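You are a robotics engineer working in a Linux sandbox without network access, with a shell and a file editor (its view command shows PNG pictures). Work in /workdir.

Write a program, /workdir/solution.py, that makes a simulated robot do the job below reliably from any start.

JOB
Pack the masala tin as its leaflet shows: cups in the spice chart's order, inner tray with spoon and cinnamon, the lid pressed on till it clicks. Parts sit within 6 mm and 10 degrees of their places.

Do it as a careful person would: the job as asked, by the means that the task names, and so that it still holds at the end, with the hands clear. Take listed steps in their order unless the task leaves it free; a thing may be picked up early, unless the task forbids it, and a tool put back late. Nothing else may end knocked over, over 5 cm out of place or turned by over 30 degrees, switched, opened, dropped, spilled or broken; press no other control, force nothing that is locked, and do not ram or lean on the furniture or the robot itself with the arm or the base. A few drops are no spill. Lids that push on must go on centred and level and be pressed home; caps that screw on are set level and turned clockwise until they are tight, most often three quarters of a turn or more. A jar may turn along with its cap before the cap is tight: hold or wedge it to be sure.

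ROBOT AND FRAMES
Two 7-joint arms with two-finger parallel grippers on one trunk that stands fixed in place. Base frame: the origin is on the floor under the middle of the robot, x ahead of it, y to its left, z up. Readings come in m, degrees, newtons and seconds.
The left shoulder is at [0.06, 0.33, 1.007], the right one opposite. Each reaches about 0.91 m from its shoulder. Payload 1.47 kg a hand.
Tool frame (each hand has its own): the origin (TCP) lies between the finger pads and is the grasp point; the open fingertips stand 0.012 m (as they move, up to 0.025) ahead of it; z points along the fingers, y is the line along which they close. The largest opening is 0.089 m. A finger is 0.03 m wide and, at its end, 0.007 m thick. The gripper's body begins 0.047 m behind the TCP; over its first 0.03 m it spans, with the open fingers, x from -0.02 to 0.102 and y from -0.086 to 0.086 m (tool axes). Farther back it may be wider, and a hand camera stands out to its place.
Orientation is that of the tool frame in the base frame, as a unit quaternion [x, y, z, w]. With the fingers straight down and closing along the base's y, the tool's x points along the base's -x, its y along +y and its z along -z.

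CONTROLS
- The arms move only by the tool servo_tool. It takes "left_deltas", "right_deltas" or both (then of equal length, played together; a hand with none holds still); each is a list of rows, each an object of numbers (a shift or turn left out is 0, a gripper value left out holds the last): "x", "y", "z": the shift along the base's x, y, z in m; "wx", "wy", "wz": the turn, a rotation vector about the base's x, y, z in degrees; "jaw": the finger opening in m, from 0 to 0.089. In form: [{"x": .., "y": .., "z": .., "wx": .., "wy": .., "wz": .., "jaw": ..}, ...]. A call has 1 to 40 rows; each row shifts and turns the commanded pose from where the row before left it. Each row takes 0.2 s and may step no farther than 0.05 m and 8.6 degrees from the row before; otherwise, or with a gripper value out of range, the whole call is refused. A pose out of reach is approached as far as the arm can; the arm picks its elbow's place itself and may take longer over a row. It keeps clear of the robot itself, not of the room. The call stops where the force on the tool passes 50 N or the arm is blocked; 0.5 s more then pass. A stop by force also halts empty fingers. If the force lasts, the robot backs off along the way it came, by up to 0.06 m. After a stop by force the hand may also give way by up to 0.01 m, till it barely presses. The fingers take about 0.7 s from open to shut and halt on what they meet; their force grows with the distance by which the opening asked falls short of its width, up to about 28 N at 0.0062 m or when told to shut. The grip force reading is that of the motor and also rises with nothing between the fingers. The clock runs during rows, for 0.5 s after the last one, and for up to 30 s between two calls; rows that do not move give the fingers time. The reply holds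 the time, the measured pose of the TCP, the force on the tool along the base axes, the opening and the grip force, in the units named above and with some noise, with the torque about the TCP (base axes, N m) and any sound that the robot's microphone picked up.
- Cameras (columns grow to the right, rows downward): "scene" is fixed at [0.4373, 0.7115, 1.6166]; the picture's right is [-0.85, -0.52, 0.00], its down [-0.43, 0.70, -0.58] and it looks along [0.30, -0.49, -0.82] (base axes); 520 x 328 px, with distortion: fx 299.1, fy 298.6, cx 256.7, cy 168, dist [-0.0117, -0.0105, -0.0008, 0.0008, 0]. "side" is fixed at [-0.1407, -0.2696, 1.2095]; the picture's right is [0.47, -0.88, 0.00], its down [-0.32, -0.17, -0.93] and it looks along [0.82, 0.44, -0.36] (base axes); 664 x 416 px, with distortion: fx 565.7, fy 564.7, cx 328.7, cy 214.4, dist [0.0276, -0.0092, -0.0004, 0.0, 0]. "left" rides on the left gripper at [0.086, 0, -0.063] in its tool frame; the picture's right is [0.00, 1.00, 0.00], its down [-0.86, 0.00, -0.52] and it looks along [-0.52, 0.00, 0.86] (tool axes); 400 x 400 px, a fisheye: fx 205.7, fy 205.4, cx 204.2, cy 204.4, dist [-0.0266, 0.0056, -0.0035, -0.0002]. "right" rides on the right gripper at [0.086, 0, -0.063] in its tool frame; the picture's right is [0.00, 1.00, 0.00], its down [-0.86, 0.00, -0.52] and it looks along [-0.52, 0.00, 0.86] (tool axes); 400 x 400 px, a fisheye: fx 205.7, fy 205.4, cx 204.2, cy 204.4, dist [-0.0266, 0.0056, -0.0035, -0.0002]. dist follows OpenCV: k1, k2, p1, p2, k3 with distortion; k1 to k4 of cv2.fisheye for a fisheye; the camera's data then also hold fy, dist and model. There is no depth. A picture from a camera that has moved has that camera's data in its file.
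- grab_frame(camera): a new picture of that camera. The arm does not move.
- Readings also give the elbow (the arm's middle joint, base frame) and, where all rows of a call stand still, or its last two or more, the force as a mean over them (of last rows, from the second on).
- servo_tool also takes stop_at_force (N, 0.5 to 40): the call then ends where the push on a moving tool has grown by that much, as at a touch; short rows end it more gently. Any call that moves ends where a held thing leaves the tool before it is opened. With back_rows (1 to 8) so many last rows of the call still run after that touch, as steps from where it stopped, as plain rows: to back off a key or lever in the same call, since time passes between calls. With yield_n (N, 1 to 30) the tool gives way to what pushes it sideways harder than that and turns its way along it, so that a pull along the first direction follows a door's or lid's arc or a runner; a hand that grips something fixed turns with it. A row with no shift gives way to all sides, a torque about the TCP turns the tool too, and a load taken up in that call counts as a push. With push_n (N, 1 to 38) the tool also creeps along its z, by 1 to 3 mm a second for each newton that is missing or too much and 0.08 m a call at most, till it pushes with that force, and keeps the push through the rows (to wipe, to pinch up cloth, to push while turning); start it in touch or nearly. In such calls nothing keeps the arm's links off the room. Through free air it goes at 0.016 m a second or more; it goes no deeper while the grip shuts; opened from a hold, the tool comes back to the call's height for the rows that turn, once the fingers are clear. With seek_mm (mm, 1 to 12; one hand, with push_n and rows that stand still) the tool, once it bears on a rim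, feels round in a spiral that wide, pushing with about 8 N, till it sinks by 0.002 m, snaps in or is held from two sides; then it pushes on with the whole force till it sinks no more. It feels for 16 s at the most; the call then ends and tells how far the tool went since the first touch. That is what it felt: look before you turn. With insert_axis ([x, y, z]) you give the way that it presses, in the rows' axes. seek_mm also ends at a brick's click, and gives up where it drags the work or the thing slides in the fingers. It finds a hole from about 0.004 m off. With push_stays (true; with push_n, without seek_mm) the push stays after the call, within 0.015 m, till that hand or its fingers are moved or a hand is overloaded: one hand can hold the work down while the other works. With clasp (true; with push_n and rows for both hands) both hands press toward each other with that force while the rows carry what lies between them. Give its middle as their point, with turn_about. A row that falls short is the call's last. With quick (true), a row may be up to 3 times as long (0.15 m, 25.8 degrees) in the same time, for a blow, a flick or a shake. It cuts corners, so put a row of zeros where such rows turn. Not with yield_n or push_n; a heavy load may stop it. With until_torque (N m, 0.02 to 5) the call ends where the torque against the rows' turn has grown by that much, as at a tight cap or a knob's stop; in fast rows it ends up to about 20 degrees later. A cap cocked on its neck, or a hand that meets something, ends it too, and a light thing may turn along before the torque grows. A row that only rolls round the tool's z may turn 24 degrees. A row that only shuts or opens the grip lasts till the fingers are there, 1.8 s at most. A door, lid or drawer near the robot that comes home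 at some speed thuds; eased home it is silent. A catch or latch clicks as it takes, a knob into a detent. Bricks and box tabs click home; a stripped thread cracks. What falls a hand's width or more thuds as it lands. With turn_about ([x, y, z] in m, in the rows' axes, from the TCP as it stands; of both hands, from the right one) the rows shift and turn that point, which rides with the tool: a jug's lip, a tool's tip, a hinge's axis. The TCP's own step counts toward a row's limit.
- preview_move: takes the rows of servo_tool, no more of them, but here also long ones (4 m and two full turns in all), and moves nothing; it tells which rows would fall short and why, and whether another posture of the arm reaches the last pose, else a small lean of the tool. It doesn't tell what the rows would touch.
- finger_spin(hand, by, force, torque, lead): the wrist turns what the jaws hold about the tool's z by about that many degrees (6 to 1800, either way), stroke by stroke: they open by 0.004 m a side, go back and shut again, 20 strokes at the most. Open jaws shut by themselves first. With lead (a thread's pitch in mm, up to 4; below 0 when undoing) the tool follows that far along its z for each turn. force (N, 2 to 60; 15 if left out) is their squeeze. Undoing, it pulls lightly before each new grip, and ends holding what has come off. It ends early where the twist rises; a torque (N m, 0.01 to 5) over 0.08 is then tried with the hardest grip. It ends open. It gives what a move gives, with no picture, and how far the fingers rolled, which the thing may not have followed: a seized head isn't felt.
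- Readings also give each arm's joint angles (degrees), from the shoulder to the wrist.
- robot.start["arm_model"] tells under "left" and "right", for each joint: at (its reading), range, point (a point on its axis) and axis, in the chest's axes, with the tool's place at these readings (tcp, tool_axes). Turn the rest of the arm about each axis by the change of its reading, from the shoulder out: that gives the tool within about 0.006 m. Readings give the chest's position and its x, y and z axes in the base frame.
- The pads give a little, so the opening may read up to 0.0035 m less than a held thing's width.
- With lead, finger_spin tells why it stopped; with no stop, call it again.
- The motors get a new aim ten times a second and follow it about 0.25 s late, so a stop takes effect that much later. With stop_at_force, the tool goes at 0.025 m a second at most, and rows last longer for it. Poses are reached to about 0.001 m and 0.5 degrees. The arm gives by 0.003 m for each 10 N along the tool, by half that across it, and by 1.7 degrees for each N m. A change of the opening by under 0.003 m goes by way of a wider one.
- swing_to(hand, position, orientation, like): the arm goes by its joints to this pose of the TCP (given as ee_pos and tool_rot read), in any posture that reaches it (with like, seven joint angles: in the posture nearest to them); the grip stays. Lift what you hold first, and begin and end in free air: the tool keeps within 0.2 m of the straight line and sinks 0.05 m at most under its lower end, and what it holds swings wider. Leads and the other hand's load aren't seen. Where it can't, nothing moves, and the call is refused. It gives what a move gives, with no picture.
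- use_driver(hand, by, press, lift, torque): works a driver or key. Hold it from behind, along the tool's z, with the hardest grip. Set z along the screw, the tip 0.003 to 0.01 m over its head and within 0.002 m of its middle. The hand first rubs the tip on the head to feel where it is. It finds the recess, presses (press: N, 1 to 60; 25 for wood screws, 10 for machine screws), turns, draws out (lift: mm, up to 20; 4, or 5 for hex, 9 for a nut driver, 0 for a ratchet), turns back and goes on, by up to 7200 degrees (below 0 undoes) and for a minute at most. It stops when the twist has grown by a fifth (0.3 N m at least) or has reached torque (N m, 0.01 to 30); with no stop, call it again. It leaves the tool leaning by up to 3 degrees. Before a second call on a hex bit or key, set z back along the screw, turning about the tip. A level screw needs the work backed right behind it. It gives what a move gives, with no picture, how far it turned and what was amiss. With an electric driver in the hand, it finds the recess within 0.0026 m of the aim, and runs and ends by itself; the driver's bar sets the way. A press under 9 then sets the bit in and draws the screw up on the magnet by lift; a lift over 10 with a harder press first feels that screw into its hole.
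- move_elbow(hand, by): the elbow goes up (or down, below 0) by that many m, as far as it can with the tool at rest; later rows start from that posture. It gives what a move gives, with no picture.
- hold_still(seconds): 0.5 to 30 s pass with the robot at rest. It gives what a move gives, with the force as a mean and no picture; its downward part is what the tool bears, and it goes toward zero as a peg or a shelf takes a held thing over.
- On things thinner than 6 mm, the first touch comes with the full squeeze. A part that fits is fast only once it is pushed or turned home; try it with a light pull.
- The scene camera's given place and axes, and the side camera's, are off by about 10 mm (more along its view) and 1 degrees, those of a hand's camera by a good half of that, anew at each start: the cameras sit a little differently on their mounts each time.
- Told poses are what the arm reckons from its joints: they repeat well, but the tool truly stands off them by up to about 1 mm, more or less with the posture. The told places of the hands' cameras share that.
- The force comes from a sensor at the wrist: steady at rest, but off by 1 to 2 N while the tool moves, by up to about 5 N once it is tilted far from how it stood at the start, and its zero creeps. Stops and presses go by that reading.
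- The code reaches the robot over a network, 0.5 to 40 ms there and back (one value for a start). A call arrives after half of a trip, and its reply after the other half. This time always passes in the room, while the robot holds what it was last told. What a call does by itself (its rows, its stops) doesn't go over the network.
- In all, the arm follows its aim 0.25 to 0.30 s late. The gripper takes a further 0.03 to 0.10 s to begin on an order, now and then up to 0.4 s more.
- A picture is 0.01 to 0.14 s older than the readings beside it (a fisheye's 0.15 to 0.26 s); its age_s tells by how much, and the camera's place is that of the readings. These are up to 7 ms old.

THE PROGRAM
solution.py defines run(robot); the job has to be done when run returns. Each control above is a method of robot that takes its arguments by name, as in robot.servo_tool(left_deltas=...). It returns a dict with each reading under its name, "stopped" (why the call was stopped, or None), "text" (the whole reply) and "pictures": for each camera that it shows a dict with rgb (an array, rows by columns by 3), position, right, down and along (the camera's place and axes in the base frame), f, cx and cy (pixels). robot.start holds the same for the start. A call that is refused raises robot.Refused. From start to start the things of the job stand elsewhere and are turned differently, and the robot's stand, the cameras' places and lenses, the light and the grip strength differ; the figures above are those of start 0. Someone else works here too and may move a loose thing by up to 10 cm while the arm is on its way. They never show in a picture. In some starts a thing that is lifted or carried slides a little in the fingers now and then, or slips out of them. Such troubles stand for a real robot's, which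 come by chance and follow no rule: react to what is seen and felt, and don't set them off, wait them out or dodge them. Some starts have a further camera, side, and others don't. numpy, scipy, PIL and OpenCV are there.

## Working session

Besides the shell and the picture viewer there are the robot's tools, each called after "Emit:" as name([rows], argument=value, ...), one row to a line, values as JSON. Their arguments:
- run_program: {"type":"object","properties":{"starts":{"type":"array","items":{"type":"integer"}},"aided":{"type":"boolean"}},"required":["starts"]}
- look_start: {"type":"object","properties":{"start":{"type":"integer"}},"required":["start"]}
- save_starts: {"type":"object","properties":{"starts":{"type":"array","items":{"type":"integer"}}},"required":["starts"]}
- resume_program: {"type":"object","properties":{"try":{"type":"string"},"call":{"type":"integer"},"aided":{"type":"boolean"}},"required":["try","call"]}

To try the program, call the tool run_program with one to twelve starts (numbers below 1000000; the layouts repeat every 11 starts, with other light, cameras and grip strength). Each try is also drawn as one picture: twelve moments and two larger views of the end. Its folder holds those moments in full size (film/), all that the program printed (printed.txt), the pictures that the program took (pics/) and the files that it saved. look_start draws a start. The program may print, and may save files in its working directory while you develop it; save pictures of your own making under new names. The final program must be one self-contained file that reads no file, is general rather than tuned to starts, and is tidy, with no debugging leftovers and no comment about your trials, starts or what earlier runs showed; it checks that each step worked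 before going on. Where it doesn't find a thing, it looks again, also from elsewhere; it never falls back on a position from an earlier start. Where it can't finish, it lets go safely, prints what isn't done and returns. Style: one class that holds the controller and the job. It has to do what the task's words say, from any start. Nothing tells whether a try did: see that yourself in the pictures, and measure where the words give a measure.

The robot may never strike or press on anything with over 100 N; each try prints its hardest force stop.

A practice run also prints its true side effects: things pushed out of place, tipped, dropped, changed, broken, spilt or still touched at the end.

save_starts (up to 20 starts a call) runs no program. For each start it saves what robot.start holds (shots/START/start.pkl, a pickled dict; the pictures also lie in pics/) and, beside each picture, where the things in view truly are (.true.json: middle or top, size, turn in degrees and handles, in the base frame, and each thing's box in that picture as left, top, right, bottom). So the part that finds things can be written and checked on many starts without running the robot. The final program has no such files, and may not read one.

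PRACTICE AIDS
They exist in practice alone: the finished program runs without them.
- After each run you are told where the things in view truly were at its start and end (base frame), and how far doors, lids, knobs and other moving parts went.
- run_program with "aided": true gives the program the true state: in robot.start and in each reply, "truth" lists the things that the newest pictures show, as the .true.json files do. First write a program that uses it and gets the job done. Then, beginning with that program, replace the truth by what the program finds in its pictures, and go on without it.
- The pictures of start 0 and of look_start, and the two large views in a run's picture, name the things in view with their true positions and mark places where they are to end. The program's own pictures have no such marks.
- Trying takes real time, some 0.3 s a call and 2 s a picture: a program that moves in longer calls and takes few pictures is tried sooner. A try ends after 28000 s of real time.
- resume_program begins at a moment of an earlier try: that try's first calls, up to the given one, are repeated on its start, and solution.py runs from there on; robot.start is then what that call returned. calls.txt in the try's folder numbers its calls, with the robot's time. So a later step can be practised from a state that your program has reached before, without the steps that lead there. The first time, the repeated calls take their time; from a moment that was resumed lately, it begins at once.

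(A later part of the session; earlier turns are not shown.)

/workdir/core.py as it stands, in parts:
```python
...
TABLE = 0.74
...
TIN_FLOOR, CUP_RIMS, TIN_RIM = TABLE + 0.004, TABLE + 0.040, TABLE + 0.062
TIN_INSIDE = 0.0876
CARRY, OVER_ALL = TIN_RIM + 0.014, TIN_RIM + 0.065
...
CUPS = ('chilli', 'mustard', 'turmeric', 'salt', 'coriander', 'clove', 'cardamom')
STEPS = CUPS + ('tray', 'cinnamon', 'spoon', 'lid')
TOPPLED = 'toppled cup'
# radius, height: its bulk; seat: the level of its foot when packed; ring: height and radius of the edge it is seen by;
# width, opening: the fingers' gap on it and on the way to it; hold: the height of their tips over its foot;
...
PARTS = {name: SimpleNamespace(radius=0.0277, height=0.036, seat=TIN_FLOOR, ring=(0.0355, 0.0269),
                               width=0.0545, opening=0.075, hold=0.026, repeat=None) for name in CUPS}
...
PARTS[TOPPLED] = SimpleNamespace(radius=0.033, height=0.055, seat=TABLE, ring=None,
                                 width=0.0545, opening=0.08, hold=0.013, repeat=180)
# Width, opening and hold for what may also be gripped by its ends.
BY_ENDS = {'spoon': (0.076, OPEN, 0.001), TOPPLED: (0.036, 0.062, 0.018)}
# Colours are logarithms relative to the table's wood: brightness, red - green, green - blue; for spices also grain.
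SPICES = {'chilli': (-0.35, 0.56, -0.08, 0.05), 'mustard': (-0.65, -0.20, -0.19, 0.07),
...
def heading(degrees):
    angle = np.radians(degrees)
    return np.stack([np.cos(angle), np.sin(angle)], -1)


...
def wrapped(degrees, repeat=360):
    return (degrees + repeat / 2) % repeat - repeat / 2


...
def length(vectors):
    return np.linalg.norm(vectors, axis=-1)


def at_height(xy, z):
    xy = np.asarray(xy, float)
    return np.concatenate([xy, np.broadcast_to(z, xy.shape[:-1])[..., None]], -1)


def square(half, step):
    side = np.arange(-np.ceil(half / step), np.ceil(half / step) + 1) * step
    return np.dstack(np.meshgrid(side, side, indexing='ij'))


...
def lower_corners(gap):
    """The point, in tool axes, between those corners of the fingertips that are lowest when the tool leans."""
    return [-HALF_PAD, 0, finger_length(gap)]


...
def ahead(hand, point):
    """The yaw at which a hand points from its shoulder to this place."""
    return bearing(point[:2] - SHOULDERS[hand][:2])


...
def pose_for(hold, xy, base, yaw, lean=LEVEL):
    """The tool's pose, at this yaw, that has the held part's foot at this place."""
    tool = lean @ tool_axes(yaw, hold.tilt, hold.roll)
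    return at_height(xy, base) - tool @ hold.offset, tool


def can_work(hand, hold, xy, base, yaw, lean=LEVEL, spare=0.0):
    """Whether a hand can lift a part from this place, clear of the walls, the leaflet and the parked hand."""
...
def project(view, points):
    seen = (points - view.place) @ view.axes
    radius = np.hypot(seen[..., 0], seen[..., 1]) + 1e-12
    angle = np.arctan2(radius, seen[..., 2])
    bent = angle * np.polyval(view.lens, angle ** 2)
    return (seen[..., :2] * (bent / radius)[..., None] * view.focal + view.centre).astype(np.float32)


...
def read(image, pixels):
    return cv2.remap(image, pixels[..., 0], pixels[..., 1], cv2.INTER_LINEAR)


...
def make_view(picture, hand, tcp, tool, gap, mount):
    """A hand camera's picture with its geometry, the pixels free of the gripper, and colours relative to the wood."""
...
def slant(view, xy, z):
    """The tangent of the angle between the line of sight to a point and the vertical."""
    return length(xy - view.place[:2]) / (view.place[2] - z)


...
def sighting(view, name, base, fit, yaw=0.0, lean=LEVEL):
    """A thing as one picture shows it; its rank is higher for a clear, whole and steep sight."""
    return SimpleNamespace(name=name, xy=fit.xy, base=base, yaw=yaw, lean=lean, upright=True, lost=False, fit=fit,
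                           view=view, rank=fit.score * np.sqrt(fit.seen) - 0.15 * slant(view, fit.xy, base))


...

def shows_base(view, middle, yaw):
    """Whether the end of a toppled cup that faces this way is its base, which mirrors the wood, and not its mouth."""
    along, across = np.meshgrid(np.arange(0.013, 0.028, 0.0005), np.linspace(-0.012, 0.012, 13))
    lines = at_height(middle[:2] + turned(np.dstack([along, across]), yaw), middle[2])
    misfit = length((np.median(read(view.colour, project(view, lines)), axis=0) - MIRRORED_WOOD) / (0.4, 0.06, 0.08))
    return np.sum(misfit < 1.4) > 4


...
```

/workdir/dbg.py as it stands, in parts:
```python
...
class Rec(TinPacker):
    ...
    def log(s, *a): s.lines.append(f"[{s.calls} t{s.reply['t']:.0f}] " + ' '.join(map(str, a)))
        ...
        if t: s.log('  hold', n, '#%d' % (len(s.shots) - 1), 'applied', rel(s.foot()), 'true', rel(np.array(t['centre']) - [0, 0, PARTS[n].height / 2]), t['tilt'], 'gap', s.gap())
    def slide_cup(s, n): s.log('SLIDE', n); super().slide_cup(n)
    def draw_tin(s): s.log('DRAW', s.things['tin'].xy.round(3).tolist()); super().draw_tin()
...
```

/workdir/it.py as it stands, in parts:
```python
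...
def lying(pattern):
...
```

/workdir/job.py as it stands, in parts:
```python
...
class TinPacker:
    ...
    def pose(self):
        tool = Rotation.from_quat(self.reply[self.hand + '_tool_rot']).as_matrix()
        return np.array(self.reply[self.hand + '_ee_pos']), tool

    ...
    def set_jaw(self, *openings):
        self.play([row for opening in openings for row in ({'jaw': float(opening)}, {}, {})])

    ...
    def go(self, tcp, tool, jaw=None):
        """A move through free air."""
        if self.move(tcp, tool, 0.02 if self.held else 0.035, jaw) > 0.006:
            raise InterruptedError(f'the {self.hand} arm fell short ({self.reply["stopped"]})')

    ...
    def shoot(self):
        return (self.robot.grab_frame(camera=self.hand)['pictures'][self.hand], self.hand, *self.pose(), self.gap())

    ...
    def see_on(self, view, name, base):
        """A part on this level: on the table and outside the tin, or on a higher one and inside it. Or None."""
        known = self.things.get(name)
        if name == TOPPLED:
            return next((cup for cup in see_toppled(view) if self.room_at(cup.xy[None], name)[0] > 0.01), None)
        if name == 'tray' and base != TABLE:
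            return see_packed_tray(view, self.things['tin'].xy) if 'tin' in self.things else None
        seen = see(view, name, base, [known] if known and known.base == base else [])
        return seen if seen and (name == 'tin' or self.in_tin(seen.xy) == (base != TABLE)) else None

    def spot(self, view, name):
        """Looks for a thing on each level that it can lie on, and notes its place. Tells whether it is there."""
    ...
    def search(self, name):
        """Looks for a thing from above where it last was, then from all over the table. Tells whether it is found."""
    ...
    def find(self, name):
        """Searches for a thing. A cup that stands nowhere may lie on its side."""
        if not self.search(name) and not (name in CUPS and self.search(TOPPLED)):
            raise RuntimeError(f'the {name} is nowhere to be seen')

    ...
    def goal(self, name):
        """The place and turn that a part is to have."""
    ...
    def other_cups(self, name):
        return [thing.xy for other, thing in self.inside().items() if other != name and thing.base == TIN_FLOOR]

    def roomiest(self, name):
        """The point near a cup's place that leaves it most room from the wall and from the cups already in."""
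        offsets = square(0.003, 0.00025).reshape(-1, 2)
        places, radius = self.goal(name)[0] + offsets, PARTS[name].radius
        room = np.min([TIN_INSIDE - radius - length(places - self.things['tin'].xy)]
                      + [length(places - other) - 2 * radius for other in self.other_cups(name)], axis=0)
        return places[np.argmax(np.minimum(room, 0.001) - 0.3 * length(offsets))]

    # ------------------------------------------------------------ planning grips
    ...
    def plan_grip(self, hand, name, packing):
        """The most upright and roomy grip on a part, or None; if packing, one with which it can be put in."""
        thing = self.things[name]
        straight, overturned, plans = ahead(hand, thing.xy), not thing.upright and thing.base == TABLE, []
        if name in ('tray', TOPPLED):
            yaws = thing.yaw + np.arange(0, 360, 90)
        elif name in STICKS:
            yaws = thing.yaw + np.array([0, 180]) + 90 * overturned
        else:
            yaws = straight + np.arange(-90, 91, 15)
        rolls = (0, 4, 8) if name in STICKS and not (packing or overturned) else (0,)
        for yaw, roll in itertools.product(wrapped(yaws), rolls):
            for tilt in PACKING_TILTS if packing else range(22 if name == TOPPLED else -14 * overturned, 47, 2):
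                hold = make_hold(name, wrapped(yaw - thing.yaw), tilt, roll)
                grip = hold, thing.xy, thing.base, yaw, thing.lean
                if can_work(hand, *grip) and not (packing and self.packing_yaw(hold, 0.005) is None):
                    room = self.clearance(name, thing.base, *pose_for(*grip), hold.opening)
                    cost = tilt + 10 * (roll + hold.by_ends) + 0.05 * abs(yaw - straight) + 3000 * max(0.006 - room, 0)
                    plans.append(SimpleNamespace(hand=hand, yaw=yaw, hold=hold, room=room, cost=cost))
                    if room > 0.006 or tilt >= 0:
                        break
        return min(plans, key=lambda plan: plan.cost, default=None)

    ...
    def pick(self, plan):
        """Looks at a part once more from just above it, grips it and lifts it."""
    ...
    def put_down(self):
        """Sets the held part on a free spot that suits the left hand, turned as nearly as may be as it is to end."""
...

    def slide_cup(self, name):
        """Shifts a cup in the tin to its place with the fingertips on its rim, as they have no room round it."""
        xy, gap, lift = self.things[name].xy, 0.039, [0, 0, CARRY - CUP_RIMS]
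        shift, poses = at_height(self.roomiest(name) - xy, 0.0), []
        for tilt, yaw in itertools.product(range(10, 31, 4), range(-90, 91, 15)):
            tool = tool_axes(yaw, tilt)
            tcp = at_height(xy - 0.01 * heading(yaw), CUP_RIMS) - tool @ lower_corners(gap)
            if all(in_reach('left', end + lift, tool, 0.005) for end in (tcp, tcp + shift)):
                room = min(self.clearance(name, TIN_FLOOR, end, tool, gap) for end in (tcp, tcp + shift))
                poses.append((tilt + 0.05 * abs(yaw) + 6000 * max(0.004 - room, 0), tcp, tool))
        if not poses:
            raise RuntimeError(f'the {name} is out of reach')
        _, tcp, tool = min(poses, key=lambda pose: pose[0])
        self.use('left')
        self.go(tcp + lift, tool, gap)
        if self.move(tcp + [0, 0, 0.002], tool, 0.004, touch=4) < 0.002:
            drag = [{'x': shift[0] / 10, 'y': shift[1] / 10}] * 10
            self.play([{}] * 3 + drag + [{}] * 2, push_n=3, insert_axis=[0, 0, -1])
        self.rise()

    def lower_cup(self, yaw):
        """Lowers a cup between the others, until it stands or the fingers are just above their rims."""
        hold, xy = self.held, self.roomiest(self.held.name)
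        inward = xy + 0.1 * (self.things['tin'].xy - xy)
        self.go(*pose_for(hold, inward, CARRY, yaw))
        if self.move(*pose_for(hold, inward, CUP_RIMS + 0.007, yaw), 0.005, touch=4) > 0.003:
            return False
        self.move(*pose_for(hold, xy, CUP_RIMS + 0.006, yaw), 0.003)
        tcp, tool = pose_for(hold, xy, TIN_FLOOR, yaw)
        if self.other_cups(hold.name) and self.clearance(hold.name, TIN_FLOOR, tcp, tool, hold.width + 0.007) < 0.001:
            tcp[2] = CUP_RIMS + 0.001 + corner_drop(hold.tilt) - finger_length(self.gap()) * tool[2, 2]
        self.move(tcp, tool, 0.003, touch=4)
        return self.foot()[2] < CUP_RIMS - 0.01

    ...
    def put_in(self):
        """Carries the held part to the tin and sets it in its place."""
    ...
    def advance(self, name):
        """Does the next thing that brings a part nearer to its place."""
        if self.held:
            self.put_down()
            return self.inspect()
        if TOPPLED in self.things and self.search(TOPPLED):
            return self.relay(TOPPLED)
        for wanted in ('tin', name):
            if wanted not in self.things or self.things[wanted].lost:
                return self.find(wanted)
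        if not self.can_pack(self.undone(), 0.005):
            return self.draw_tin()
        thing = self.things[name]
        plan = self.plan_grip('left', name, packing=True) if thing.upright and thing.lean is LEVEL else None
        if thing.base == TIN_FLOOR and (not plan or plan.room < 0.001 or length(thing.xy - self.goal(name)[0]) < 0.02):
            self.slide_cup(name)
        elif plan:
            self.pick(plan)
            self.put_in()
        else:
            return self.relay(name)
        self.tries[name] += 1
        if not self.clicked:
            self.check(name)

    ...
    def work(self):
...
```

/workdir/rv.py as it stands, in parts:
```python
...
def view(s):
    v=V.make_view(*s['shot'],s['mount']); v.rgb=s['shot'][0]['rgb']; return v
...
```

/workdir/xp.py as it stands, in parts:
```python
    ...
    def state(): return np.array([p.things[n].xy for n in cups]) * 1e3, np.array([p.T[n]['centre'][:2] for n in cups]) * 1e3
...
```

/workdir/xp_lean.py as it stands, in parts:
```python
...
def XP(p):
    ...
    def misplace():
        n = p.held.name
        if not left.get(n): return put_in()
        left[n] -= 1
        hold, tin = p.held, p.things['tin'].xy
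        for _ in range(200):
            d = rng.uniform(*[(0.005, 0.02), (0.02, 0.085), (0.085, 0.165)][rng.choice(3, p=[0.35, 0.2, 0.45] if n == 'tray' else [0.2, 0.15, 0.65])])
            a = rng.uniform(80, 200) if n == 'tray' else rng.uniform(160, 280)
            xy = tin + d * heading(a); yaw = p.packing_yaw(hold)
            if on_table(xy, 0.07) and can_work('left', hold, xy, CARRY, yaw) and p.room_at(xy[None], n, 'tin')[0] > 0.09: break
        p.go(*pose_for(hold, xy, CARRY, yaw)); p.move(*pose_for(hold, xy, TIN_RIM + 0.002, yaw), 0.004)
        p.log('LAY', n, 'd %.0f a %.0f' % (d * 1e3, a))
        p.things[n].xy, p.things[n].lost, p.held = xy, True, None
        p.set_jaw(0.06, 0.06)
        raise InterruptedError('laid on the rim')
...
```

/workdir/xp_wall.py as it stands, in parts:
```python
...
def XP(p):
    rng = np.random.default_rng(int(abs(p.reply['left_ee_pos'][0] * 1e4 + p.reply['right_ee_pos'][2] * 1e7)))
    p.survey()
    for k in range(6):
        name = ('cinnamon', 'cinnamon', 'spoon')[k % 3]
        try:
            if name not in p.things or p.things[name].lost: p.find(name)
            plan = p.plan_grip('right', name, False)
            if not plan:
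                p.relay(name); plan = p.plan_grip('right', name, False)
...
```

View /workdir/v/a.png

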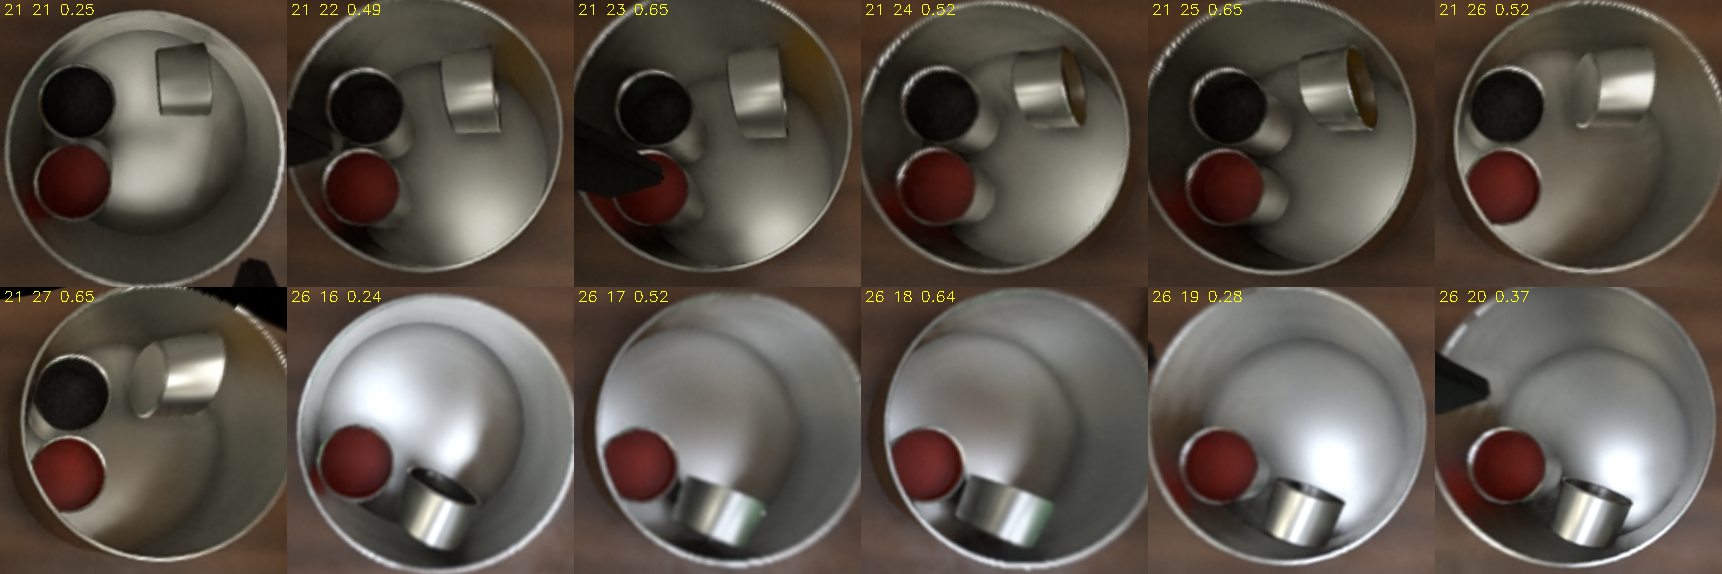

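```bash
cd /workdir && cat > ly.py <<'EOF'
from it import *
cv2.setNumThreads(1)
def outline_match(view, slopes, poses, base, eps=0.03, parts=False):
    radius, half = 0.0265, 0.0175
    middles = at_height(poses[:, :2] / 1000, base + radius); axes = at_height(heading(poses[:, 2]), 0.0)
    eye = view.place - middles; eye -= axes * np.sum(eye * axes, -1, keepdims=True); eye /= length(eye)[:, None]
    frames = np.stack([axes, np.cross(eye, axes), eye], 1)
    t = np.linspace(-1, 1, 12)
    lines = [np.c_[np.full(12, e * half), radius * heading(90 + 75 * t)] for e in (-1, 1)] + [np.c_[0.8 * half * t, np.tile(radius * heading(90 + a), (12, 1))] for a in (-82, 82, -40, -13, 13, 40)]
    pixels = project(view, middles[:, None, None] + np.array(lines) @ frames[:, None])
    ways = np.gradient(pixels, axis=2); ways = ways[..., 0] + 1j * ways[..., 1]
    g = read(slopes, pixels.reshape(len(poses), -1, 2)).reshape(pixels.shape); g = g[..., 0] + 1j * g[..., 1]
    m = (-((g * np.conj(ways / np.abs(ways))) ** 2).real / (np.abs(g) ** 2 + eps ** 2)).mean(-1)
    if parts: return m
    return (m[:, :2].min(1) + m[:, :2].mean(1) + m[:, 2:4].mean(1) + m[:, 4:].mean(1)) / 4
def see_lying(view, tin, base):
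    smooth = cv2.GaussianBlur(view.bright, (0, 0), 1.0)
    slopes = np.dstack(np.gradient(smooth)[::-1]) * view.free[..., None]
    offs = square(0.06, 0.003).reshape(-1, 2); offs = 1000 * (tin + offs[length(offs) < 0.06])
    poses = np.array([[*xy, yaw] for xy in offs for yaw in range(0, 180, 12)])
    sc = outline_match(view, slopes, poses, base); p = poses[sc.argmax()]
    r = minimize(lambda q: -outline_match(view, slopes, q[None], base)[0], p, method='Nelder-Mead', options={'initial_simplex': p + 2 * np.eye(4, 3, -1), 'xatol': 0.2, 'fatol': 1e-3})
    return r.x, -r.fun, outline_match(view, slopes, r.x[None], base, parts=True)[0]
if __name__=='__main__':
    import time
    for f,i,s,m,tin,c,sl in lying('runs/021_*'):
        if c and sl<0.75:
            v=make_view(*s['shot'],m); t0=time.time(); p,sc,parts=see_lying(v,tin,TIN_FLOOR)
            print(f,i,'sl %.2f'%sl,(p[:2]-1e3*np.array(c['centre'][:2])).round(0),'yaw %.0f'%wrapped(p[2],180),'score %.2f'%sc,parts.round(1),'%.1fs'%(time.time()-t0))
    F=[]
    for k,(f,i,s,m,tin,c,sl) in enumerate(lying('runs/0[124]*')):
        if not c and sl<0.6 and k%17==0:
            v=make_view(*s['shot'],m); p,sc,parts=see_lying(v,tin,TIN_FLOOR); F.append((round(sc,2),f,i,p.round(0),parts.round(1)))
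    print(len(F),np.percentile([a[0] for a in F],[50,90,99,100]))
    for a in sorted(F,key=lambda a:-a[0])[:8]: print(*a)
EOF
timeout 570 python ly.py
```

```text
021_start21 21 sl 0.25 [7. 1.] yaw -85 score 0.52 [0.4 0.4 0.9 0.3 0.3 0.6 0.6 0.9] 0.4s
021_start21 22 sl 0.49 [-2.  0.] yaw -87 score 0.54 [0.5 0.5 0.8 0.5 0.7 0.8 0.7 0.2] 0.3s
021_start21 23 sl 0.65 [-2.  1.] yaw -83 score 0.54 [0.6 0.3 0.6 0.8 0.8 0.9 0.7 0. ] 0.3s
021_start21 24 sl 0.52 [-1.  1.] yaw -84 score 0.62 [0.8 0.3 0.7 0.9 0.7 0.8 0.9 0.8] 0.3s
021_start21 25 sl 0.65 [-1. -0.] yaw -85 score 0.65 [0.7 0.6 0.9 0.7 0.4 0.8 0.9 0.1] 0.3s
021_start21 26 sl 0.52 [-2.  2.] yaw -84 score 0.56 [0.5 0.5 0.5 0.9 0.5 0.6 0.8 0.5] 0.3s
021_start21 27 sl 0.65 [-1.  1.] yaw -84 score 0.52 [0.4 0.4 0.7 0.8 0.7 0.7 0.7 0.3] 0.3s
021_start26 16 sl 0.24 [0. 5.] yaw -28 score 0.57 [0.6 0.6 0.9 0.4 0.6 0.4 0.8 0.2] 0.3s
021_start26 17 sl 0.52 [2. 8.] yaw -25 score 0.45 [ 0.5  0.3  0.9  0.6 -0.   0.3  0.5  0.4] 0.3s
021_start26 18 sl 0.64 [1. 7.] yaw -23 score 0.56 [0.6 0.4 0.9 0.7 0.1 0.6 0.6 0.8] 0.3s
021_start26 19 sl 0.28 [2. 9.] yaw -25 score 0.56 [0.5 0.6 0.8 0.2 0.8 0.7 0.9 0.4] 0.3s
021_start26 20 sl 0.37 [ 7. 14.] yaw -37 score 0.41 [0.3 0.3 0.8 0.5 0.4 0.5 0.3 0.1] 0.3s
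021_start26 21 sl 0.41 [-1.  1.] yaw -23 score 0.52 [ 0.7  0.6  0.6  0.   0.7  0.7 -0.   0.9] 0.3s
021_start26 22 sl 0.51 [-4. -3.] yaw -17 score 0.65 [ 0.8  0.8 -0.   0.9  0.3  0.9  0.4  0.8] 0.3s
021_start31 12 sl 0.25 [ -7. -20.] yaw -22 score 0.57 [0.4 0.4 0.7 0.8 0.3 0.9 0.8 0.8] 0.3s
021_start31 13 sl 0.55 [1. 4.] yaw -12 score 0.57 [0.4 0.4 0.9 0.7 0.2 0.7 0.9 0.8] 0.3s
021_start31 14 sl 0.67 [1. 3.] yaw -14 score 0.63 [0.6 0.6 0.8 0.7 0.2 0.7 0.8 0.7] 0.3s
021_start31 15 sl 0.46 [-2. -6.] yaw -20 score 0.56 [0.5 0.4 0.7 0.9 0.6 0.8 0.6 0.5] 0.3s
021_start31 16 sl 0.61 [-2. -4.] yaw -20 score 0.62 [0.5 0.5 0.7 0.8 0.7 0.8 0.9 0.4] 0.3s
021_start31 17 sl 0.49 [-2. -7.] yaw -12 score 0.58 [0.5 0.5 0.6 0.9 0.6 0.8 0.3 0.6] 0.3s
021_start31 18 sl 0.61 [-1. -7.] yaw -11 score 0.62 [0.5 0.5 0.6 1.  0.7 0.7 0.4 0.7] 0.3s
34 [0.335  0.4    0.4267 0.43  ]
0.43 014_start5 21 [746. 194.  25.] [ 0.5  0.5  0.8  0.5  0.3  0.1 -0.1  0.2]
0.42 040_start6 41 [683. 142. 143.] [ 0.5  0.5  0.4  0.6  0.1 -0.1  0.1  0.5]
0.41 018_start31 32 [731. 160.  24.] [ 0.5  0.5  0.6  0.4  0.4  0.2 -0.1 -0. ]
0.4 017_start9 4 [708. 188. 105.] [ 0.7  0.5  0.3  0.8 -0.1 -0.4 -0.1  0.4]
0.4 040_start0 41 [673. 203.  96.] [ 0.4  0.5  0.4  0.7  0.4 -0.  -0.1  0.3]
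0.39 040_start9 24 [783. 149.  12.] [ 0.3  0.6  0.7  0.7  0.2 -0.1 -0.2  0.4]
0.38 022_start47 18 [729. 191. 156.] [ 0.6  0.4  0.4  0.5 -0.1  0.1  0.1  0.7]
0.37 018_start21 15 [709. 203. 108.] [ 0.5  0.5  0.3  0.8  0.4 -0.3 -0.2  0. ]
```

```bash
cd /workdir && python - <<'EOF'
def edit(f,pairs):
    s=open(f).read()
    for a,b in pairs:
        assert s.count(a)==1,a
        s=s.replace(a,b)
    open(f,'w').write(s)
edit('core.py',[
("TOPPLED = 'toppled cup'\n","TOPPLED, SUNK = 'toppled cup', 'cup lying in the tin'\n"),
("""                                 width=0.0545, opening=0.08, hold=0.013, repeat=180)
""","""                                 width=0.0545, opening=0.08, hold=0.013, repeat=180)
PARTS[SUNK] = SimpleNamespace(radius=0.033, height=0.054, seat=TIN_FLOOR, ring=None,
                              width=0.0545, opening=0.072, hold=0.018, repeat=180)
"""),
("TOPPLED: (0.036, 0.062, 0.018)}","TOPPLED: (0.036, 0.062, 0.018), SUNK: (0.036, 0.054, 0.037)}"),
("def shows_base(view",'''def follows_cup(view, slopes, poses):
    """How well a picture's slopes follow the ends and streaks of a cup lying in the tin, for places (mm) and yaws."""
    radius, half, steps = 0.0265, 0.0175, np.linspace(-1, 1, 12)
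    lines = [np.c_[np.full(12, end), radius * heading(90 + 80 * steps)] for end in (-half, half)]
    lines += [np.c_[0.8 * half * steps, [radius * heading(angle)] * 12] for angle in np.linspace(8, 172, 7)]
    middles, axes = at_height(poses[:, :2] / 1000, TIN_FLOOR + radius), at_height(heading(poses[:, 2]), 0.0)
    across = np.cross(view.place - middles, axes)
    across /= length(across)[:, None]
    frames = np.stack([axes, across, np.cross(axes, across)], 1)
    pixels = project(view, middles[:, None, None] + np.array(lines) @ frames[:, None])
    slope = read(slopes, pixels.reshape(len(poses), -1, 2)).reshape(pixels.shape) @ [1, 1j]
    angle = np.angle(slope * (np.gradient(pixels, axis=2) @ [1, -1j]))
    match = np.mean(-np.cos(2 * angle) * np.abs(slope) ** 2 / (np.abs(slope) ** 2 + 0.03 ** 2), -1)
    return (match[:, :2].min(1) + match[:, :2].mean(1) + match[:, 2:].mean(1)) / 3


def see_sunk(view, places):
    """A cup lying on the tin's floor near one of these places, known among the steel by its outline; or None."""
    slopes = np.dstack(np.gradient(cv2.GaussianBlur(view.bright, (0, 0), 1.0))[::-1]) * view.free[..., None]
    poses = np.array([[*xy, yaw] for xy in 1000 * places for yaw in range(0, 180, 12)])
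    fits = [minimize(lambda pose: -follows_cup(view, slopes, pose[None])[0], start, method='Nelder-Mead',
                     options={'initial_simplex': start + 2 * np.eye(4, 3, -1), 'xatol': 0.2, 'fatol': 1e-3})
            for start in poses[np.argsort(-follows_cup(view, slopes, poses))[:8]]]
    best = min(fits, key=lambda fit: fit.fun)
    fit = SimpleNamespace(xy=best.x[:2] / 1000, score=-best.fun, seen=1.0)
    clear = fit.score > 0.45 and slant(view, fit.xy, TIN_RIM) < 0.8
    return sighting(view, SUNK, TIN_FLOOR, fit, best.x[2]) if clear else None


def shows_base(view'''),
])
edit('job.py',[
("""        if name == 'tray' and base != TABLE:
            return see_packed""","""        if name == SUNK:
            places = (self.things['tin'].xy + square(0.066, 0.003)).reshape(-1, 2)
            places = places[self.room_in_tin(places, name) > -0.015]
            return see_sunk(view, places) if base == TIN_FLOOR and len(places) else None
        if name == 'tray' and base != TABLE:
            return see_packed"""),
("""        if not self.search(name) and not (name in CUPS and self.search(TOPPLED)):
""","""        if not any(self.search(wanted) for wanted in ((name, SUNK, TOPPLED) if name in CUPS else (name,))):
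"""),
('''    def roomiest(self, name):
        """The point near a cup's place that leaves it most room from the wall and from the cups already in."""
        offsets = square(0.003, 0.00025).reshape(-1, 2)
        places, radius = self.goal(name)[0] + offsets, PARTS[name].radius
        room = np.min([TIN_INSIDE - radius - length(places - self.things['tin'].xy)]
                      + [length(places - other) - 2 * radius for other in self.other_cups(name)], axis=0)
        return places[np.argmax(np.minimum(room, 0.001) - 0.3 * length(offsets))]
''','''    def room_in_tin(self, places, name):
        """The room that a cup would have at these places from the wall and from the cups already in."""
        radius = PARTS[name].radius
        return np.min([TIN_INSIDE - radius - length(places - self.things['tin'].xy)]
                      + [length(places - other) - 2 * radius for other in self.other_cups(name)], axis=0)

    def roomiest(self, name):
        """The point near a cup's place that leaves it most room."""
        offsets = square(0.003, 0.00025).reshape(-1, 2)
        places = self.goal(name)[0] + offsets
        return places[np.argmax(np.minimum(self.room_in_tin(places, name), 0.001) - 0.3 * length(offsets))]
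'''),
("if name in ('tray', TOPPLED):","if name in ('tray', TOPPLED, SUNK):"),
('''    def slide_cup(self, name):
        """Shifts a cup in the tin to its place with the fingertips on its rim, as they have no room round it."""
        xy, gap, lift = self.things[name].xy, 0.039, [0, 0, CARRY - CUP_RIMS]
        shift, poses = at_height(self.roomiest(name) - xy, 0.0), []
''','''    def slide_cup(self, name, target):
        """Shifts a cup in the tin with the fingertips on its top, as they have no room round it."""
        xy, top = self.things[name].xy, TIN_FLOOR + PARTS[name].height
        gap, back = (0.012, 0.0) if name == SUNK else (0.039, 0.01)
        shift, lift, poses = at_height(target - xy, 0.0), [0, 0, CARRY - top], []
'''),
("at_height(xy - 0.01 * heading(yaw), CUP_RIMS) - tool @ lower_corners(gap)","at_height(xy - back * heading(yaw), top) - tool @ lower_corners(gap)"),
('''    def lower_cup(self, yaw):''','''    def fish_out(self):
        """Lays a cup that lies in the tin on the table. Where the fingers have no room, it is first drawn clear."""
        cup, plan = self.things[SUNK], self.plan_grip('left', SUNK, packing=False)
        if plan and plan.room > 0.002:
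            self.pick(plan)
            self.put_down()
            cup = self.things[TOPPLED] = self.things.pop(SUNK)
        else:
            places = cup.xy + 0.025 * heading(np.arange(0, 360, 10))
            self.slide_cup(SUNK, places[self.room_in_tin(places, SUNK).argmax()])
        cup.lost = True

    def lower_cup(self, yaw):'''),
("""        if TOPPLED in self.things and self.search(TOPPLED):
""","""        if SUNK in self.things and (not self.things[SUNK].lost or self.search(SUNK)):
            return self.fish_out()
        if TOPPLED in self.things and self.search(TOPPLED):
"""),
("            self.slide_cup(name)\n","            self.slide_cup(name, self.roomiest(name))\n"),
])
edit('dbg.py',[("def slide_cup(s, n): s.log('SLIDE', n); super().slide_cup(n)","def slide_cup(s, n, t): s.log('SLIDE', n, (t - s.things[n].xy) * 1e3); super().slide_cup(n, t)")])
EOF
awk 'length>120{print FILENAME": "FNR": "length}' core.py job.py
cat > xp_rim.py <<'EOF'


# ---- practice: let cups go over the tin's rim, then let the program take it from there
def XP(p):
    rng = np.random.default_rng(int(abs(p.reply['left_ee_pos'][0] * 1e4 + p.reply['right_ee_pos'][2] * 1e7)) + XSEED)
    left = dict(XLEFT); put_in = p.put_in; spot = p.spot; advance = p.advance; state = {}
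    def logged(view, n):
        ok = spot(view, n)
        if n == SUNK:
            t = p.T[state['n']]; s = p.things.get(n)
            if ok or slant(view, np.array(t['centre'][:2]), TIN_RIM) < 0.6:
                p.log('  sunk #%d' % (len(p.shots) - 1), 'z', t['centre'][2], 'tilt', t['tilt'], *(('err', (s.xy - t['centre'][:2]) * 1e3, '%.0f' % wrapped(s.yaw - t['yaw'] - 90, 180), 's%.2f' % s.fit.score) if ok else ('no',)))
        return ok
    def misplace():
        n = p.held.name
        if not left.get(n): return put_in()
        left[n] -= 1
        hold, tin = p.held, p.things['tin'].xy
        for _ in range(200):
            d, a = rng.uniform(0.062, 0.083), rng.uniform(0, 360)
            xy = tin + d * heading(a); yaw = ahead('left', xy)
            if can_work('left', hold, xy, CARRY, yaw) and all(length(xy - o) > XFREE for o in p.other_cups(n)): break
        p.go(*pose_for(hold, xy, CARRY, yaw))
        p.things[n].xy, p.things[n].lost, p.held = xy, True, None
        p.set_jaw(0.085, 0.085); p.shoot(); t = p.T[n]; state['n'] = n
        p.log('DROP', n, 'd %.0f a %.0f' % (d * 1e3, a), '->', (np.subtract(t['centre'], p.T['tin']['centre'])[:2]) * 1e3, t['centre'][2], 'tilt', t['tilt'], 'axis', t['yaw'] + 90)
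        if t['tilt'] < 5 and rng.random() < 0.7: left[n] += 1
        raise InterruptedError('let go')
    def adv(n):
        if not any(left.values()) and (n not in CUPS or not left.get(n, 1) == 0): raise RuntimeError('practice over')
        return advance(n)
    p.put_in, p.spot, p.advance = misplace, logged, adv
    p.work()
XSEED, XFREE, XLEFT = 0, 0.06, dict(chilli=1, mustard=1, turmeric=1, salt=1)
EOF
cat core.py job.py dbg.py xp_rim.py > solution.py; python -c "exec(open('solution.py').read())"
```

```text
(no output)
```

Emit:
run_program(starts=[0,4,8], aided=true)

```text
start 0: the program ran to its end; ended at 1028 s after 534 calls; force stops 0; side effects: none; picture: runs/052_start0/film.png
truly, at the start (base frame, m): masala tin middle [0.706, 0.155, 0.771], turned -97.0 degrees; salt cup middle [0.578, -0.148, 0.758], turned -80.0 degrees; turmeric cup middle [0.582, 0.409, 0.758], turned -75.0 degrees; mustard seed cup middle [0.595, 0.323, 0.758], turned -72.0 degrees; chilli powder cup middle [0.613, -0.006, 0.758], turned -87.0 degrees; cardamom cup middle [0.558, 0.54, 0.758], turned -63.0 degrees; clove cup middle [0.573, -0.233, 0.758], turned -73.0 degrees; coriander seed cup middle [0.735, 0.549, 0.758], turned -84.0 degrees; inner tray middle [0.758, 0.388, 0.749], turned -97.0 degrees; spice spoon middle [0.73, -0.221, 0.745], turned -116.0 degrees; cinnamon stick middle [0.598, -0.315, 0.746], turned -114.0 degrees; masala tin lid middle [0.772, -0.073, 0.759], turned -91.0 degrees
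truly, at the end (base frame, m): masala tin middle [0.647, 0.187, 0.771], turned -96.0 degrees; salt cup middle [0.578, -0.148, 0.758], turned -80.0 degrees; turmeric cup middle [0.629, 0.012, 0.767], turned 152.0 degrees; mustard seed cup middle [0.674, 0.238, 0.762], turned 60.0 degrees; chilli powder cup middle [0.618, 0.238, 0.762], turned -131.0 degrees; cardamom cup middle [0.558, 0.54, 0.758], turned -63.0 degrees; clove cup middle [0.573, -0.233, 0.758], turned -73.0 degrees; coriander seed cup middle [0.735, 0.549, 0.758], turned -84.0 degrees; inner tray middle [0.758, 0.388, 0.749], turned -97.0 degrees; spice spoon middle [0.73, -0.221, 0.745], turned -116.0 degrees; cinnamon stick middle [0.598, -0.315, 0.746], turned -114.0 degrees; masala tin lid middle [0.772, -0.073, 0.759], turned -91.0 degrees
Taking it up anew: let go.
Taking it up anew: the toppled cup lies otherwise than planned for.
Taking it up anew: the toppled cup lies otherwise than planned for.
Taking it up anew: the toppled cup lies otherwise than planned for.
Taking it up anew: the toppled cup lies otherwise than planned for.
Taking it up anew: the toppled cup lies otherwise than planned for.
Taking it up anew: the toppled cup lies otherwise than planned for.
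Taking it up anew: the tin is not where it was.
Taking it up anew: let go.
Taking it up anew: let go.
Taking it up anew: the toppled cup lies otherwise than planned for.
Taking it up anew: the toppled cup lies otherwise than planned for.
Taking it up anew: the toppled cup lies otherwise than planned for.
Taking it up anew: the toppled cup lies otherwise than planned for.
Taking it up anew: the toppled cup lies otherwise than planned for.
Taking it up anew: the toppled cup lies otherwise than planned for.
Taking it up anew: the toppled cup lies otherwise than planned for.
Taking it up anew: the toppled cup lies otherwise than planned for.
Taking it up anew: the toppled cup lies otherwise than planned for.
Taking it up anew: the toppled cup lies otherwise than planned for.
Taking it up anew: the toppled cup lies otherwise than planned for.
Taking it up anew: the toppled cup lies otherwise than planned for.
Taking it up anew: the toppled cup lies otherwise than planned for.
Taking it up anew: the toppled cup lies otherwise than planned for.
Taking it up anew: the toppled cup lies otherwise than planned for.
Taking it up anew: the toppled cup lies otherwise than planned for.
Stopped: the turmeric cannot be brought to its place. Not in place: turmeric, salt, coriander, clove, cardamom, tray, cinnamon, spoon, lid.

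start 4: the program ran to its end; ended at 265 s after 162 calls; force stops 0; side effects: none; picture: runs/052_start4/film.png
truly, at the start (base frame, m): masala tin middle [0.688, 0.145, 0.771], turned -77.0 degrees; salt cup middle [0.594, -0.14, 0.758], turned -69.0 degrees; turmeric cup middle [0.577, 0.39, 0.758], turned -91.0 degrees; mustard seed cup middle [0.562, 0.307, 0.758], turned -90.0 degrees; chilli powder cup middle [0.574, -0.035, 0.758], turned -77.0 degrees; cardamom cup middle [0.558, 0.501, 0.758], turned -112.0 degrees; clove cup middle [0.6, -0.269, 0.758], turned -68.0 degrees; coriander seed cup middle [0.655, 0.562, 0.758], turned -111.0 degrees; inner tray middle [0.755, 0.377, 0.749], turned -91.0 degrees; spice spoon middle [0.73, -0.23, 0.745], turned -92.0 degrees; cinnamon stick middle [0.757, -0.316, 0.746], turned -101.0 degrees; masala tin lid middle [0.761, -0.091, 0.759], turned -88.0 degrees
truly, at the end (base frame, m): masala tin middle [0.688, 0.145, 0.771], turned -77.0 degrees; salt cup middle [0.594, -0.14, 0.758], turned -69.0 degrees; turmeric cup middle [0.577, 0.39, 0.758], turned -91.0 degrees; mustard seed cup middle [0.562, 0.307, 0.758], turned -90.0 degrees; chilli powder cup middle [0.656, 0.154, 0.77], turned -98.0 degrees; cardamom cup middle [0.558, 0.501, 0.758], turned -112.0 degrees; clove cup middle [0.6, -0.269, 0.758], turned -68.0 degrees; coriander seed cup middle [0.655, 0.562, 0.758], turned -111.0 degrees; inner tray middle [0.755, 0.377, 0.749], turned -91.0 degrees; spice spoon middle [0.73, -0.23, 0.745], turned -92.0 degrees; cinnamon stick middle [0.757, -0.316, 0.746], turned -101.0 degrees; masala tin lid middle [0.761, -0.091, 0.759], turned -88.0 degrees
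Taking it up anew: let go.
Taking it up anew: the cup lying in the tin is not where it was.
Taking it up anew: the cup lying in the tin is not where it was.
Taking it up anew: the cup lying in the tin is not where it was.
Taking it up anew: the cup lying in the tin is not where it was.
Taking it up anew: the cup lying in the tin is not where it was.
Taking it up anew: the cup lying in the tin is not where it was.
Taking it up anew: the cup lying in the tin is not where it was.
Taking it up anew: the cup lying in the tin is not where it was.
Taking it up anew: the cup lying in the tin is not where it was.
Taking it up anew: the cup lying in the tin is not where it was.
Taking it up anew: the cup lying in the tin is not where it was.
Taking it up anew: the cup lying in the tin is not where it was.
Taking it up anew: the cup lying in the tin is not where it was.
Taking it up anew: the cup lying in the tin is not where it was.
Taking it up anew: the cup lying in the tin is not where it was.
Taking it up anew: the cup lying in the tin is not where it was.
Taking it up anew: the cup lying in the tin is not where it was.
Stopped: the chilli cannot be brought to its place. Not in place: chilli, mustard, turmeric, salt, coriander, clove, cardamom, tray, cinnamon, spoon, lid.

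start 8: the program ran to its end; ended at 505 s after 278 calls; force stops 0; side effects: none; picture: runs/052_start8/film.png
truly, at the start (base frame, m): masala tin middle [0.697, 0.125, 0.771], turned -96.0 degrees; salt cup middle [0.551, -0.108, 0.758], turned -96.0 degrees; turmeric cup middle [0.558, 0.412, 0.758], turned -105.0 degrees; mustard seed cup middle [0.598, 0.275, 0.758], turned -60.0 degrees; chilli powder cup middle [0.596, -0.022, 0.758], turned -87.0 degrees; cardamom cup middle [0.585, 0.52, 0.758], turned -89.0 degrees; clove cup middle [0.561, -0.188, 0.758], turned -80.0 degrees; coriander seed cup middle [0.705, 0.552, 0.758], turned -66.0 degrees; inner tray middle [0.78, 0.333, 0.749], turned -91.0 degrees; spice spoon middle [0.831, -0.236, 0.745], turned -54.0 degrees; cinnamon stick middle [0.689, -0.297, 0.746], turned -123.0 degrees; masala tin lid middle [0.74, -0.088, 0.759], turned -93.0 degrees
truly, at the end (base frame, m): masala tin middle [0.697, 0.124, 0.771], turned -96.0 degrees; salt cup middle [0.551, -0.108, 0.758], turned -96.0 degrees; turmeric cup middle [0.558, 0.412, 0.758], turned -105.0 degrees; mustard seed cup middle [0.598, 0.275, 0.758], turned -60.0 degrees; chilli powder cup middle [0.672, 0.071, 0.774], turned -95.0 degrees; cardamom cup middle [0.585, 0.52, 0.758], turned -89.0 degrees; clove cup middle [0.561, -0.188, 0.758], turned -80.0 degrees; coriander seed cup middle [0.705, 0.552, 0.758], turned -66.0 degrees; inner tray middle [0.78, 0.333, 0.749], turned -91.0 degrees; spice spoon middle [0.831, -0.236, 0.745], turned -54.0 degrees; cinnamon stick middle [0.689, -0.297, 0.746], turned -123.0 degrees; masala tin lid middle [0.74, -0.088, 0.759], turned -93.0 degrees; masala leaflet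 middle [0.989, 0.341, 0.873], turned -88.0 degrees
Taking it up anew: let go.
Taking it up anew: the cup lying in the tin is not where it was.
Stopped: the chilli is nowhere to be seen. Not in place: chilli, mustard, turmeric, salt, coriander, clove, cardamom, tray, cinnamon, spoon, lid.
```

```bash
cd /workdir && cp good_051.py solution.py; cat > lg.sh <<'EOF'
for d in runs/$1_start*; do echo == $d; grep -v -e '~moved' -e 'F was asked' -e SEARCH -e PUTDOWN -e SURVEY -e ' hold ' -e 'let go' $d/log.txt | sed 's/np.float64//; s/ aimed.*//; s/cup lying in the tin/SUNK/; s/^\[\([0-9]*\) t[0-9]*\] */\1 /' | cut -c1-110; done
EOF
sh lg.sh 052
```

```text
== runs/052_start0
24 PICK chilli left yaw -31 tilt 0 room 17  [0.612, -0.006]
33 DROP chilli d 80 a 234 -> [ -30. -136.] 0.767 tilt 86 axis 50.0
85 sunk #34 z 0.767 tilt 86 no
87 sunk #35 z 0.767 tilt 86 no
97 sunk #39 z 0.767 tilt 86 no
107 sunk #43 z 0.767 tilt 86 no
109 sunk #44 z 0.767 tilt 86 no
129 PICK toppled cup right yaw 46 tilt 22 room 31  [0.616, 0.055]
132 !! the toppled cup lies otherwise than planned for
135 PICK toppled cup right yaw 45 tilt 22 room 31  [0.617, 0.055]
138 !! the toppled cup lies otherwise than planned for
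141 PICK toppled cup right yaw 47 tilt 22 room 31  [0.616, 0.055]
145 !! the toppled cup lies otherwise than planned for
149 PICK toppled cup right yaw 47 tilt 22 room 31  [0.615, 0.056]
152 !! the toppled cup lies otherwise than planned for
155 PICK toppled cup right yaw 47 tilt 22 room 31  [0.617, 0.056]
158 !! the toppled cup lies otherwise than planned for
161 PICK toppled cup right yaw 46 tilt 22 room 30  [0.617, 0.055]
164 !! the toppled cup lies otherwise than planned for
168 PICK toppled cup right yaw 46 tilt 22 room 31  [0.616, 0.054]
191 PICK chilli left yaw -32 tilt 0 room 28  [0.617, -0.021]
202 !! the tin is not where it was
210 PICK chilli left yaw -29 tilt 0 room 14  [0.621, 0.02]
226 CHECK chilli #79  s0.98 [ 0.3 -2. ] yaw 0
226 PICK mustard left yaw -16 tilt 0 room 10  [0.594, 0.324]
235 DROP mustard d 74 a 323 -> [ 43. -29.] 0.771 tilt 86 axis -30.0
285 sunk #103 z 0.771 tilt 86 err [-2.   1.2] -6 s0.50
285 PICK SUNK left yaw -36 tilt 0 room 7  [0.688, 0.159]
287 sunk #104 z 0.771 tilt 86 err [-0.   2.8] -9 s0.55
298 PICK toppled cup right yaw 86 tilt 22 room 26  [0.621, 0.032]
313 PICK toppled cup left yaw -59 tilt 22 room 13  [0.604, 0.013]
333 PICK mustard left yaw -30 tilt 0 room 14  [0.592, 0.019]
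351 CHECK mustard #115  s0.98 [-1.5  0. ] yaw 0
351 PICK turmeric left yaw 9 tilt 0 room 40  [0.58, 0.411]
360 DROP turmeric d 66 a 180 -> [-48. -31.] 0.771 tilt 86 axis -14.0
412 sunk #139 z 0.771 tilt 86 err [ -6.8 -11.4] -4 s0.57
412 SLIDE SUNK [21.7 12.5]
419 sunk #140 z 0.771 tilt 86 err [-0.1  2.9] -2 s0.69
419 PICK SUNK left yaw 68 tilt 0 room 17  [0.616, 0.169]
421 sunk #141 z 0.771 tilt 86 err [-2.5 -1.4] -3 s0.72
434 PICK toppled cup right yaw 58 tilt 22 room 21  [0.628, 0.015]
437 !! the toppled cup lies otherwise than planned for
441 PICK toppled cup right yaw 59 tilt 22 room 21  [0.628, 0.016]
444 !! the toppled cup lies otherwise than planned for
447 PICK toppled cup right yaw 59 tilt 22 room 20  [0.629, 0.016]
450 !! the toppled cup lies otherwise than planned for
453 PICK toppled cup right yaw 59 tilt 22 room 20  [0.629, 0.016]
456 !! the toppled cup lies otherwise than planned for
459 PICK toppled cup right yaw 58 tilt 22 room 21  [0.628, 0.016]
462 !! the toppled cup lies otherwise than planned for
465 PICK toppled cup right yaw 58 tilt 22 room 21  [0.628, 0.015]
468 !! the toppled cup lies otherwise than planned for
471 PICK toppled cup right yaw 59 tilt 22 room 21  [0.629, 0.016]
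474 !! the toppled cup lies otherwise than planned for
477 PICK toppled cup right yaw 58 tilt 22 room 20  [0.629, 0.016]
480 !! the toppled cup lies otherwise than planned for
483 PICK toppled cup right yaw 58 tilt 22 room 21  [0.628, 0.016]
486 !! the toppled cup lies otherwise than planned for
489 PICK toppled cup right yaw 59 tilt 22 room 21  [0.628, 0.016]
493 !! the toppled cup lies otherwise than planned for
496 PICK toppled cup right yaw 59 tilt 22 room 21  [0.628, 0.016]
499 !! the toppled cup lies otherwise than planned for
502 PICK toppled cup right yaw 58 tilt 22 room 21  [0.629, 0.016]
505 !! the toppled cup lies otherwise than planned for
508 PICK toppled cup right yaw 58 tilt 22 room 21  [0.628, 0.015]
511 !! the toppled cup lies otherwise than planned for
514 PICK toppled cup right yaw 59 tilt 22 room 21  [0.628, 0.016]
517 !! the toppled cup lies otherwise than planned for
520 PICK toppled cup right yaw 58 tilt 22 room 21  [0.628, 0.015]
523 !! the toppled cup lies otherwise than planned for
526 PICK toppled cup right yaw 58 tilt 22 room 21  [0.628, 0.016]
529 !! the toppled cup lies otherwise than planned for
530 END cpu 129
== runs/052_start4
25 PICK chilli left yaw -35 tilt 0 room 40  [0.574, -0.035]
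34 DROP chilli d 74 a 174 -> [-55.  13.] 0.771 tilt 86 axis -6.0
84 sunk #33 z 0.771 tilt 86 err [-0.3  0.2] -7 s0.61
84 PICK SUNK left yaw -13 tilt 0 room 4  [0.633, 0.158]
86 !! the SUNK is not where it was
88 sunk #35 z 0.771 tilt 86 err [-1.7 -1.1] 1 s0.64
88 SLIDE SUNK [24.6 -4.3]
94 sunk #36 z 0.77 tilt 86 err [0.3 2.8] -3 s0.63
94 PICK SUNK left yaw -11 tilt 0 room 9  [0.656, 0.157]
96 !! the SUNK is not where it was
98 sunk #38 z 0.77 tilt 86 err [-0.1  2.3] -3 s0.72
98 PICK SUNK left yaw -11 tilt 0 room 9  [0.656, 0.156]
100 !! the SUNK is not where it was
102 sunk #40 z 0.77 tilt 86 err [-0.4  1.9] -3 s0.74
102 PICK SUNK left yaw -11 tilt 0 room 9  [0.656, 0.156]
104 !! the SUNK is not where it was
106 sunk #42 z 0.77 tilt 86 err [-0.3  2.6] -3 s0.72
106 PICK SUNK left yaw -11 tilt 0 room 9  [0.656, 0.157]
108 !! the SUNK is not where it was
110 sunk #44 z 0.77 tilt 86 err [-0.1  1.9] -3 s0.72
110 PICK SUNK left yaw -11 tilt 0 room 9  [0.656, 0.156]
113 !! the SUNK is not where it was
115 sunk #46 z 0.77 tilt 86 err [-0.2  2.1] -3 s0.72
115 PICK SUNK left yaw -11 tilt 0 room 9  [0.656, 0.156]
117 !! the SUNK is not where it was
119 sunk #48 z 0.77 tilt 86 err [0.2 2.1] -3 s0.72
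119 PICK SUNK left yaw -11 tilt 0 room 9  [0.656, 0.156]
121 !! the SUNK is not where it was
123 sunk #50 z 0.77 tilt 86 err [-0.1  2.7] -3 s0.73
123 PICK SUNK left yaw -11 tilt 0 room 9  [0.656, 0.157]
125 !! the SUNK is not where it was
127 sunk #52 z 0.77 tilt 86 err [-0.2  1.6] -3 s0.75
127 PICK SUNK left yaw -11 tilt 0 room 9  [0.656, 0.156]
129 !! the SUNK is not where it was
131 sunk #54 z 0.77 tilt 86 err [-0.5  2.8] -4 s0.72
131 PICK SUNK left yaw -12 tilt 0 room 9  [0.656, 0.157]
133 !! the SUNK is not where it was
136 sunk #56 z 0.77 tilt 86 err [0.1 2.3] -3 s0.74
136 PICK SUNK left yaw -11 tilt 0 room 9  [0.656, 0.156]
138 !! the SUNK is not where it was
140 sunk #58 z 0.77 tilt 86 err [-0.6  1.3] -3 s0.75
140 PICK SUNK left yaw -11 tilt 0 room 9  [0.655, 0.155]
142 !! the SUNK is not where it was
144 sunk #60 z 0.77 tilt 86 err [-0.3  2.1] -2 s0.73
144 PICK SUNK left yaw -10 tilt 0 room 9  [0.656, 0.156]
147 !! the SUNK is not where it was
149 sunk #62 z 0.77 tilt 86 err [-0.5  1.6] -2 s0.71
149 PICK SUNK left yaw -10 tilt 0 room 9  [0.656, 0.156]
152 !! the SUNK is not where it was
154 sunk #64 z 0.77 tilt 86 err [-0.   2.2] -4 s0.72
154 PICK SUNK left yaw -12 tilt 0 room 9  [0.656, 0.156]
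156 !! the SUNK is not where it was
158 sunk #66 z 0.77 tilt 86 err [0.1 1.8] -2 s0.72
158 PICK SUNK left yaw -10 tilt 0 room 9  [0.656, 0.156]
160 !! the SUNK is not where it was
161 END cpu 84
== runs/052_start8
24 PICK chilli left yaw -33 tilt 0 room 14  [0.596, -0.021]
33 DROP chilli d 81 a 250 -> [-25. -53.] 0.774 tilt 54 axis -5.0
87 sunk #34 z 0.774 tilt 54 no
89 sunk #35 z 0.774 tilt 54 no
96 sunk #38 z 0.774 tilt 54 err [ 4.  21.2] -81 s0.46
96 PICK SUNK left yaw -86 tilt 0 room 5  [0.676, 0.092]
100 sunk #39 z 0.774 tilt 54 no
100 !! the SUNK is not where it was
102 sunk #40 z 0.774 tilt 54 no
104 sunk #41 z 0.774 tilt 54 no
106 sunk #42 z 0.774 tilt 54 no
108 sunk #43 z 0.774 tilt 54 no
110 sunk #44 z 0.774 tilt 54 no
195 sunk #80 z 0.774 tilt 54 no
197 sunk #81 z 0.774 tilt 54 no
215 sunk #89 z 0.774 tilt 54 no
217 sunk #90 z 0.774 tilt 54 no
270 END cpu 112
```

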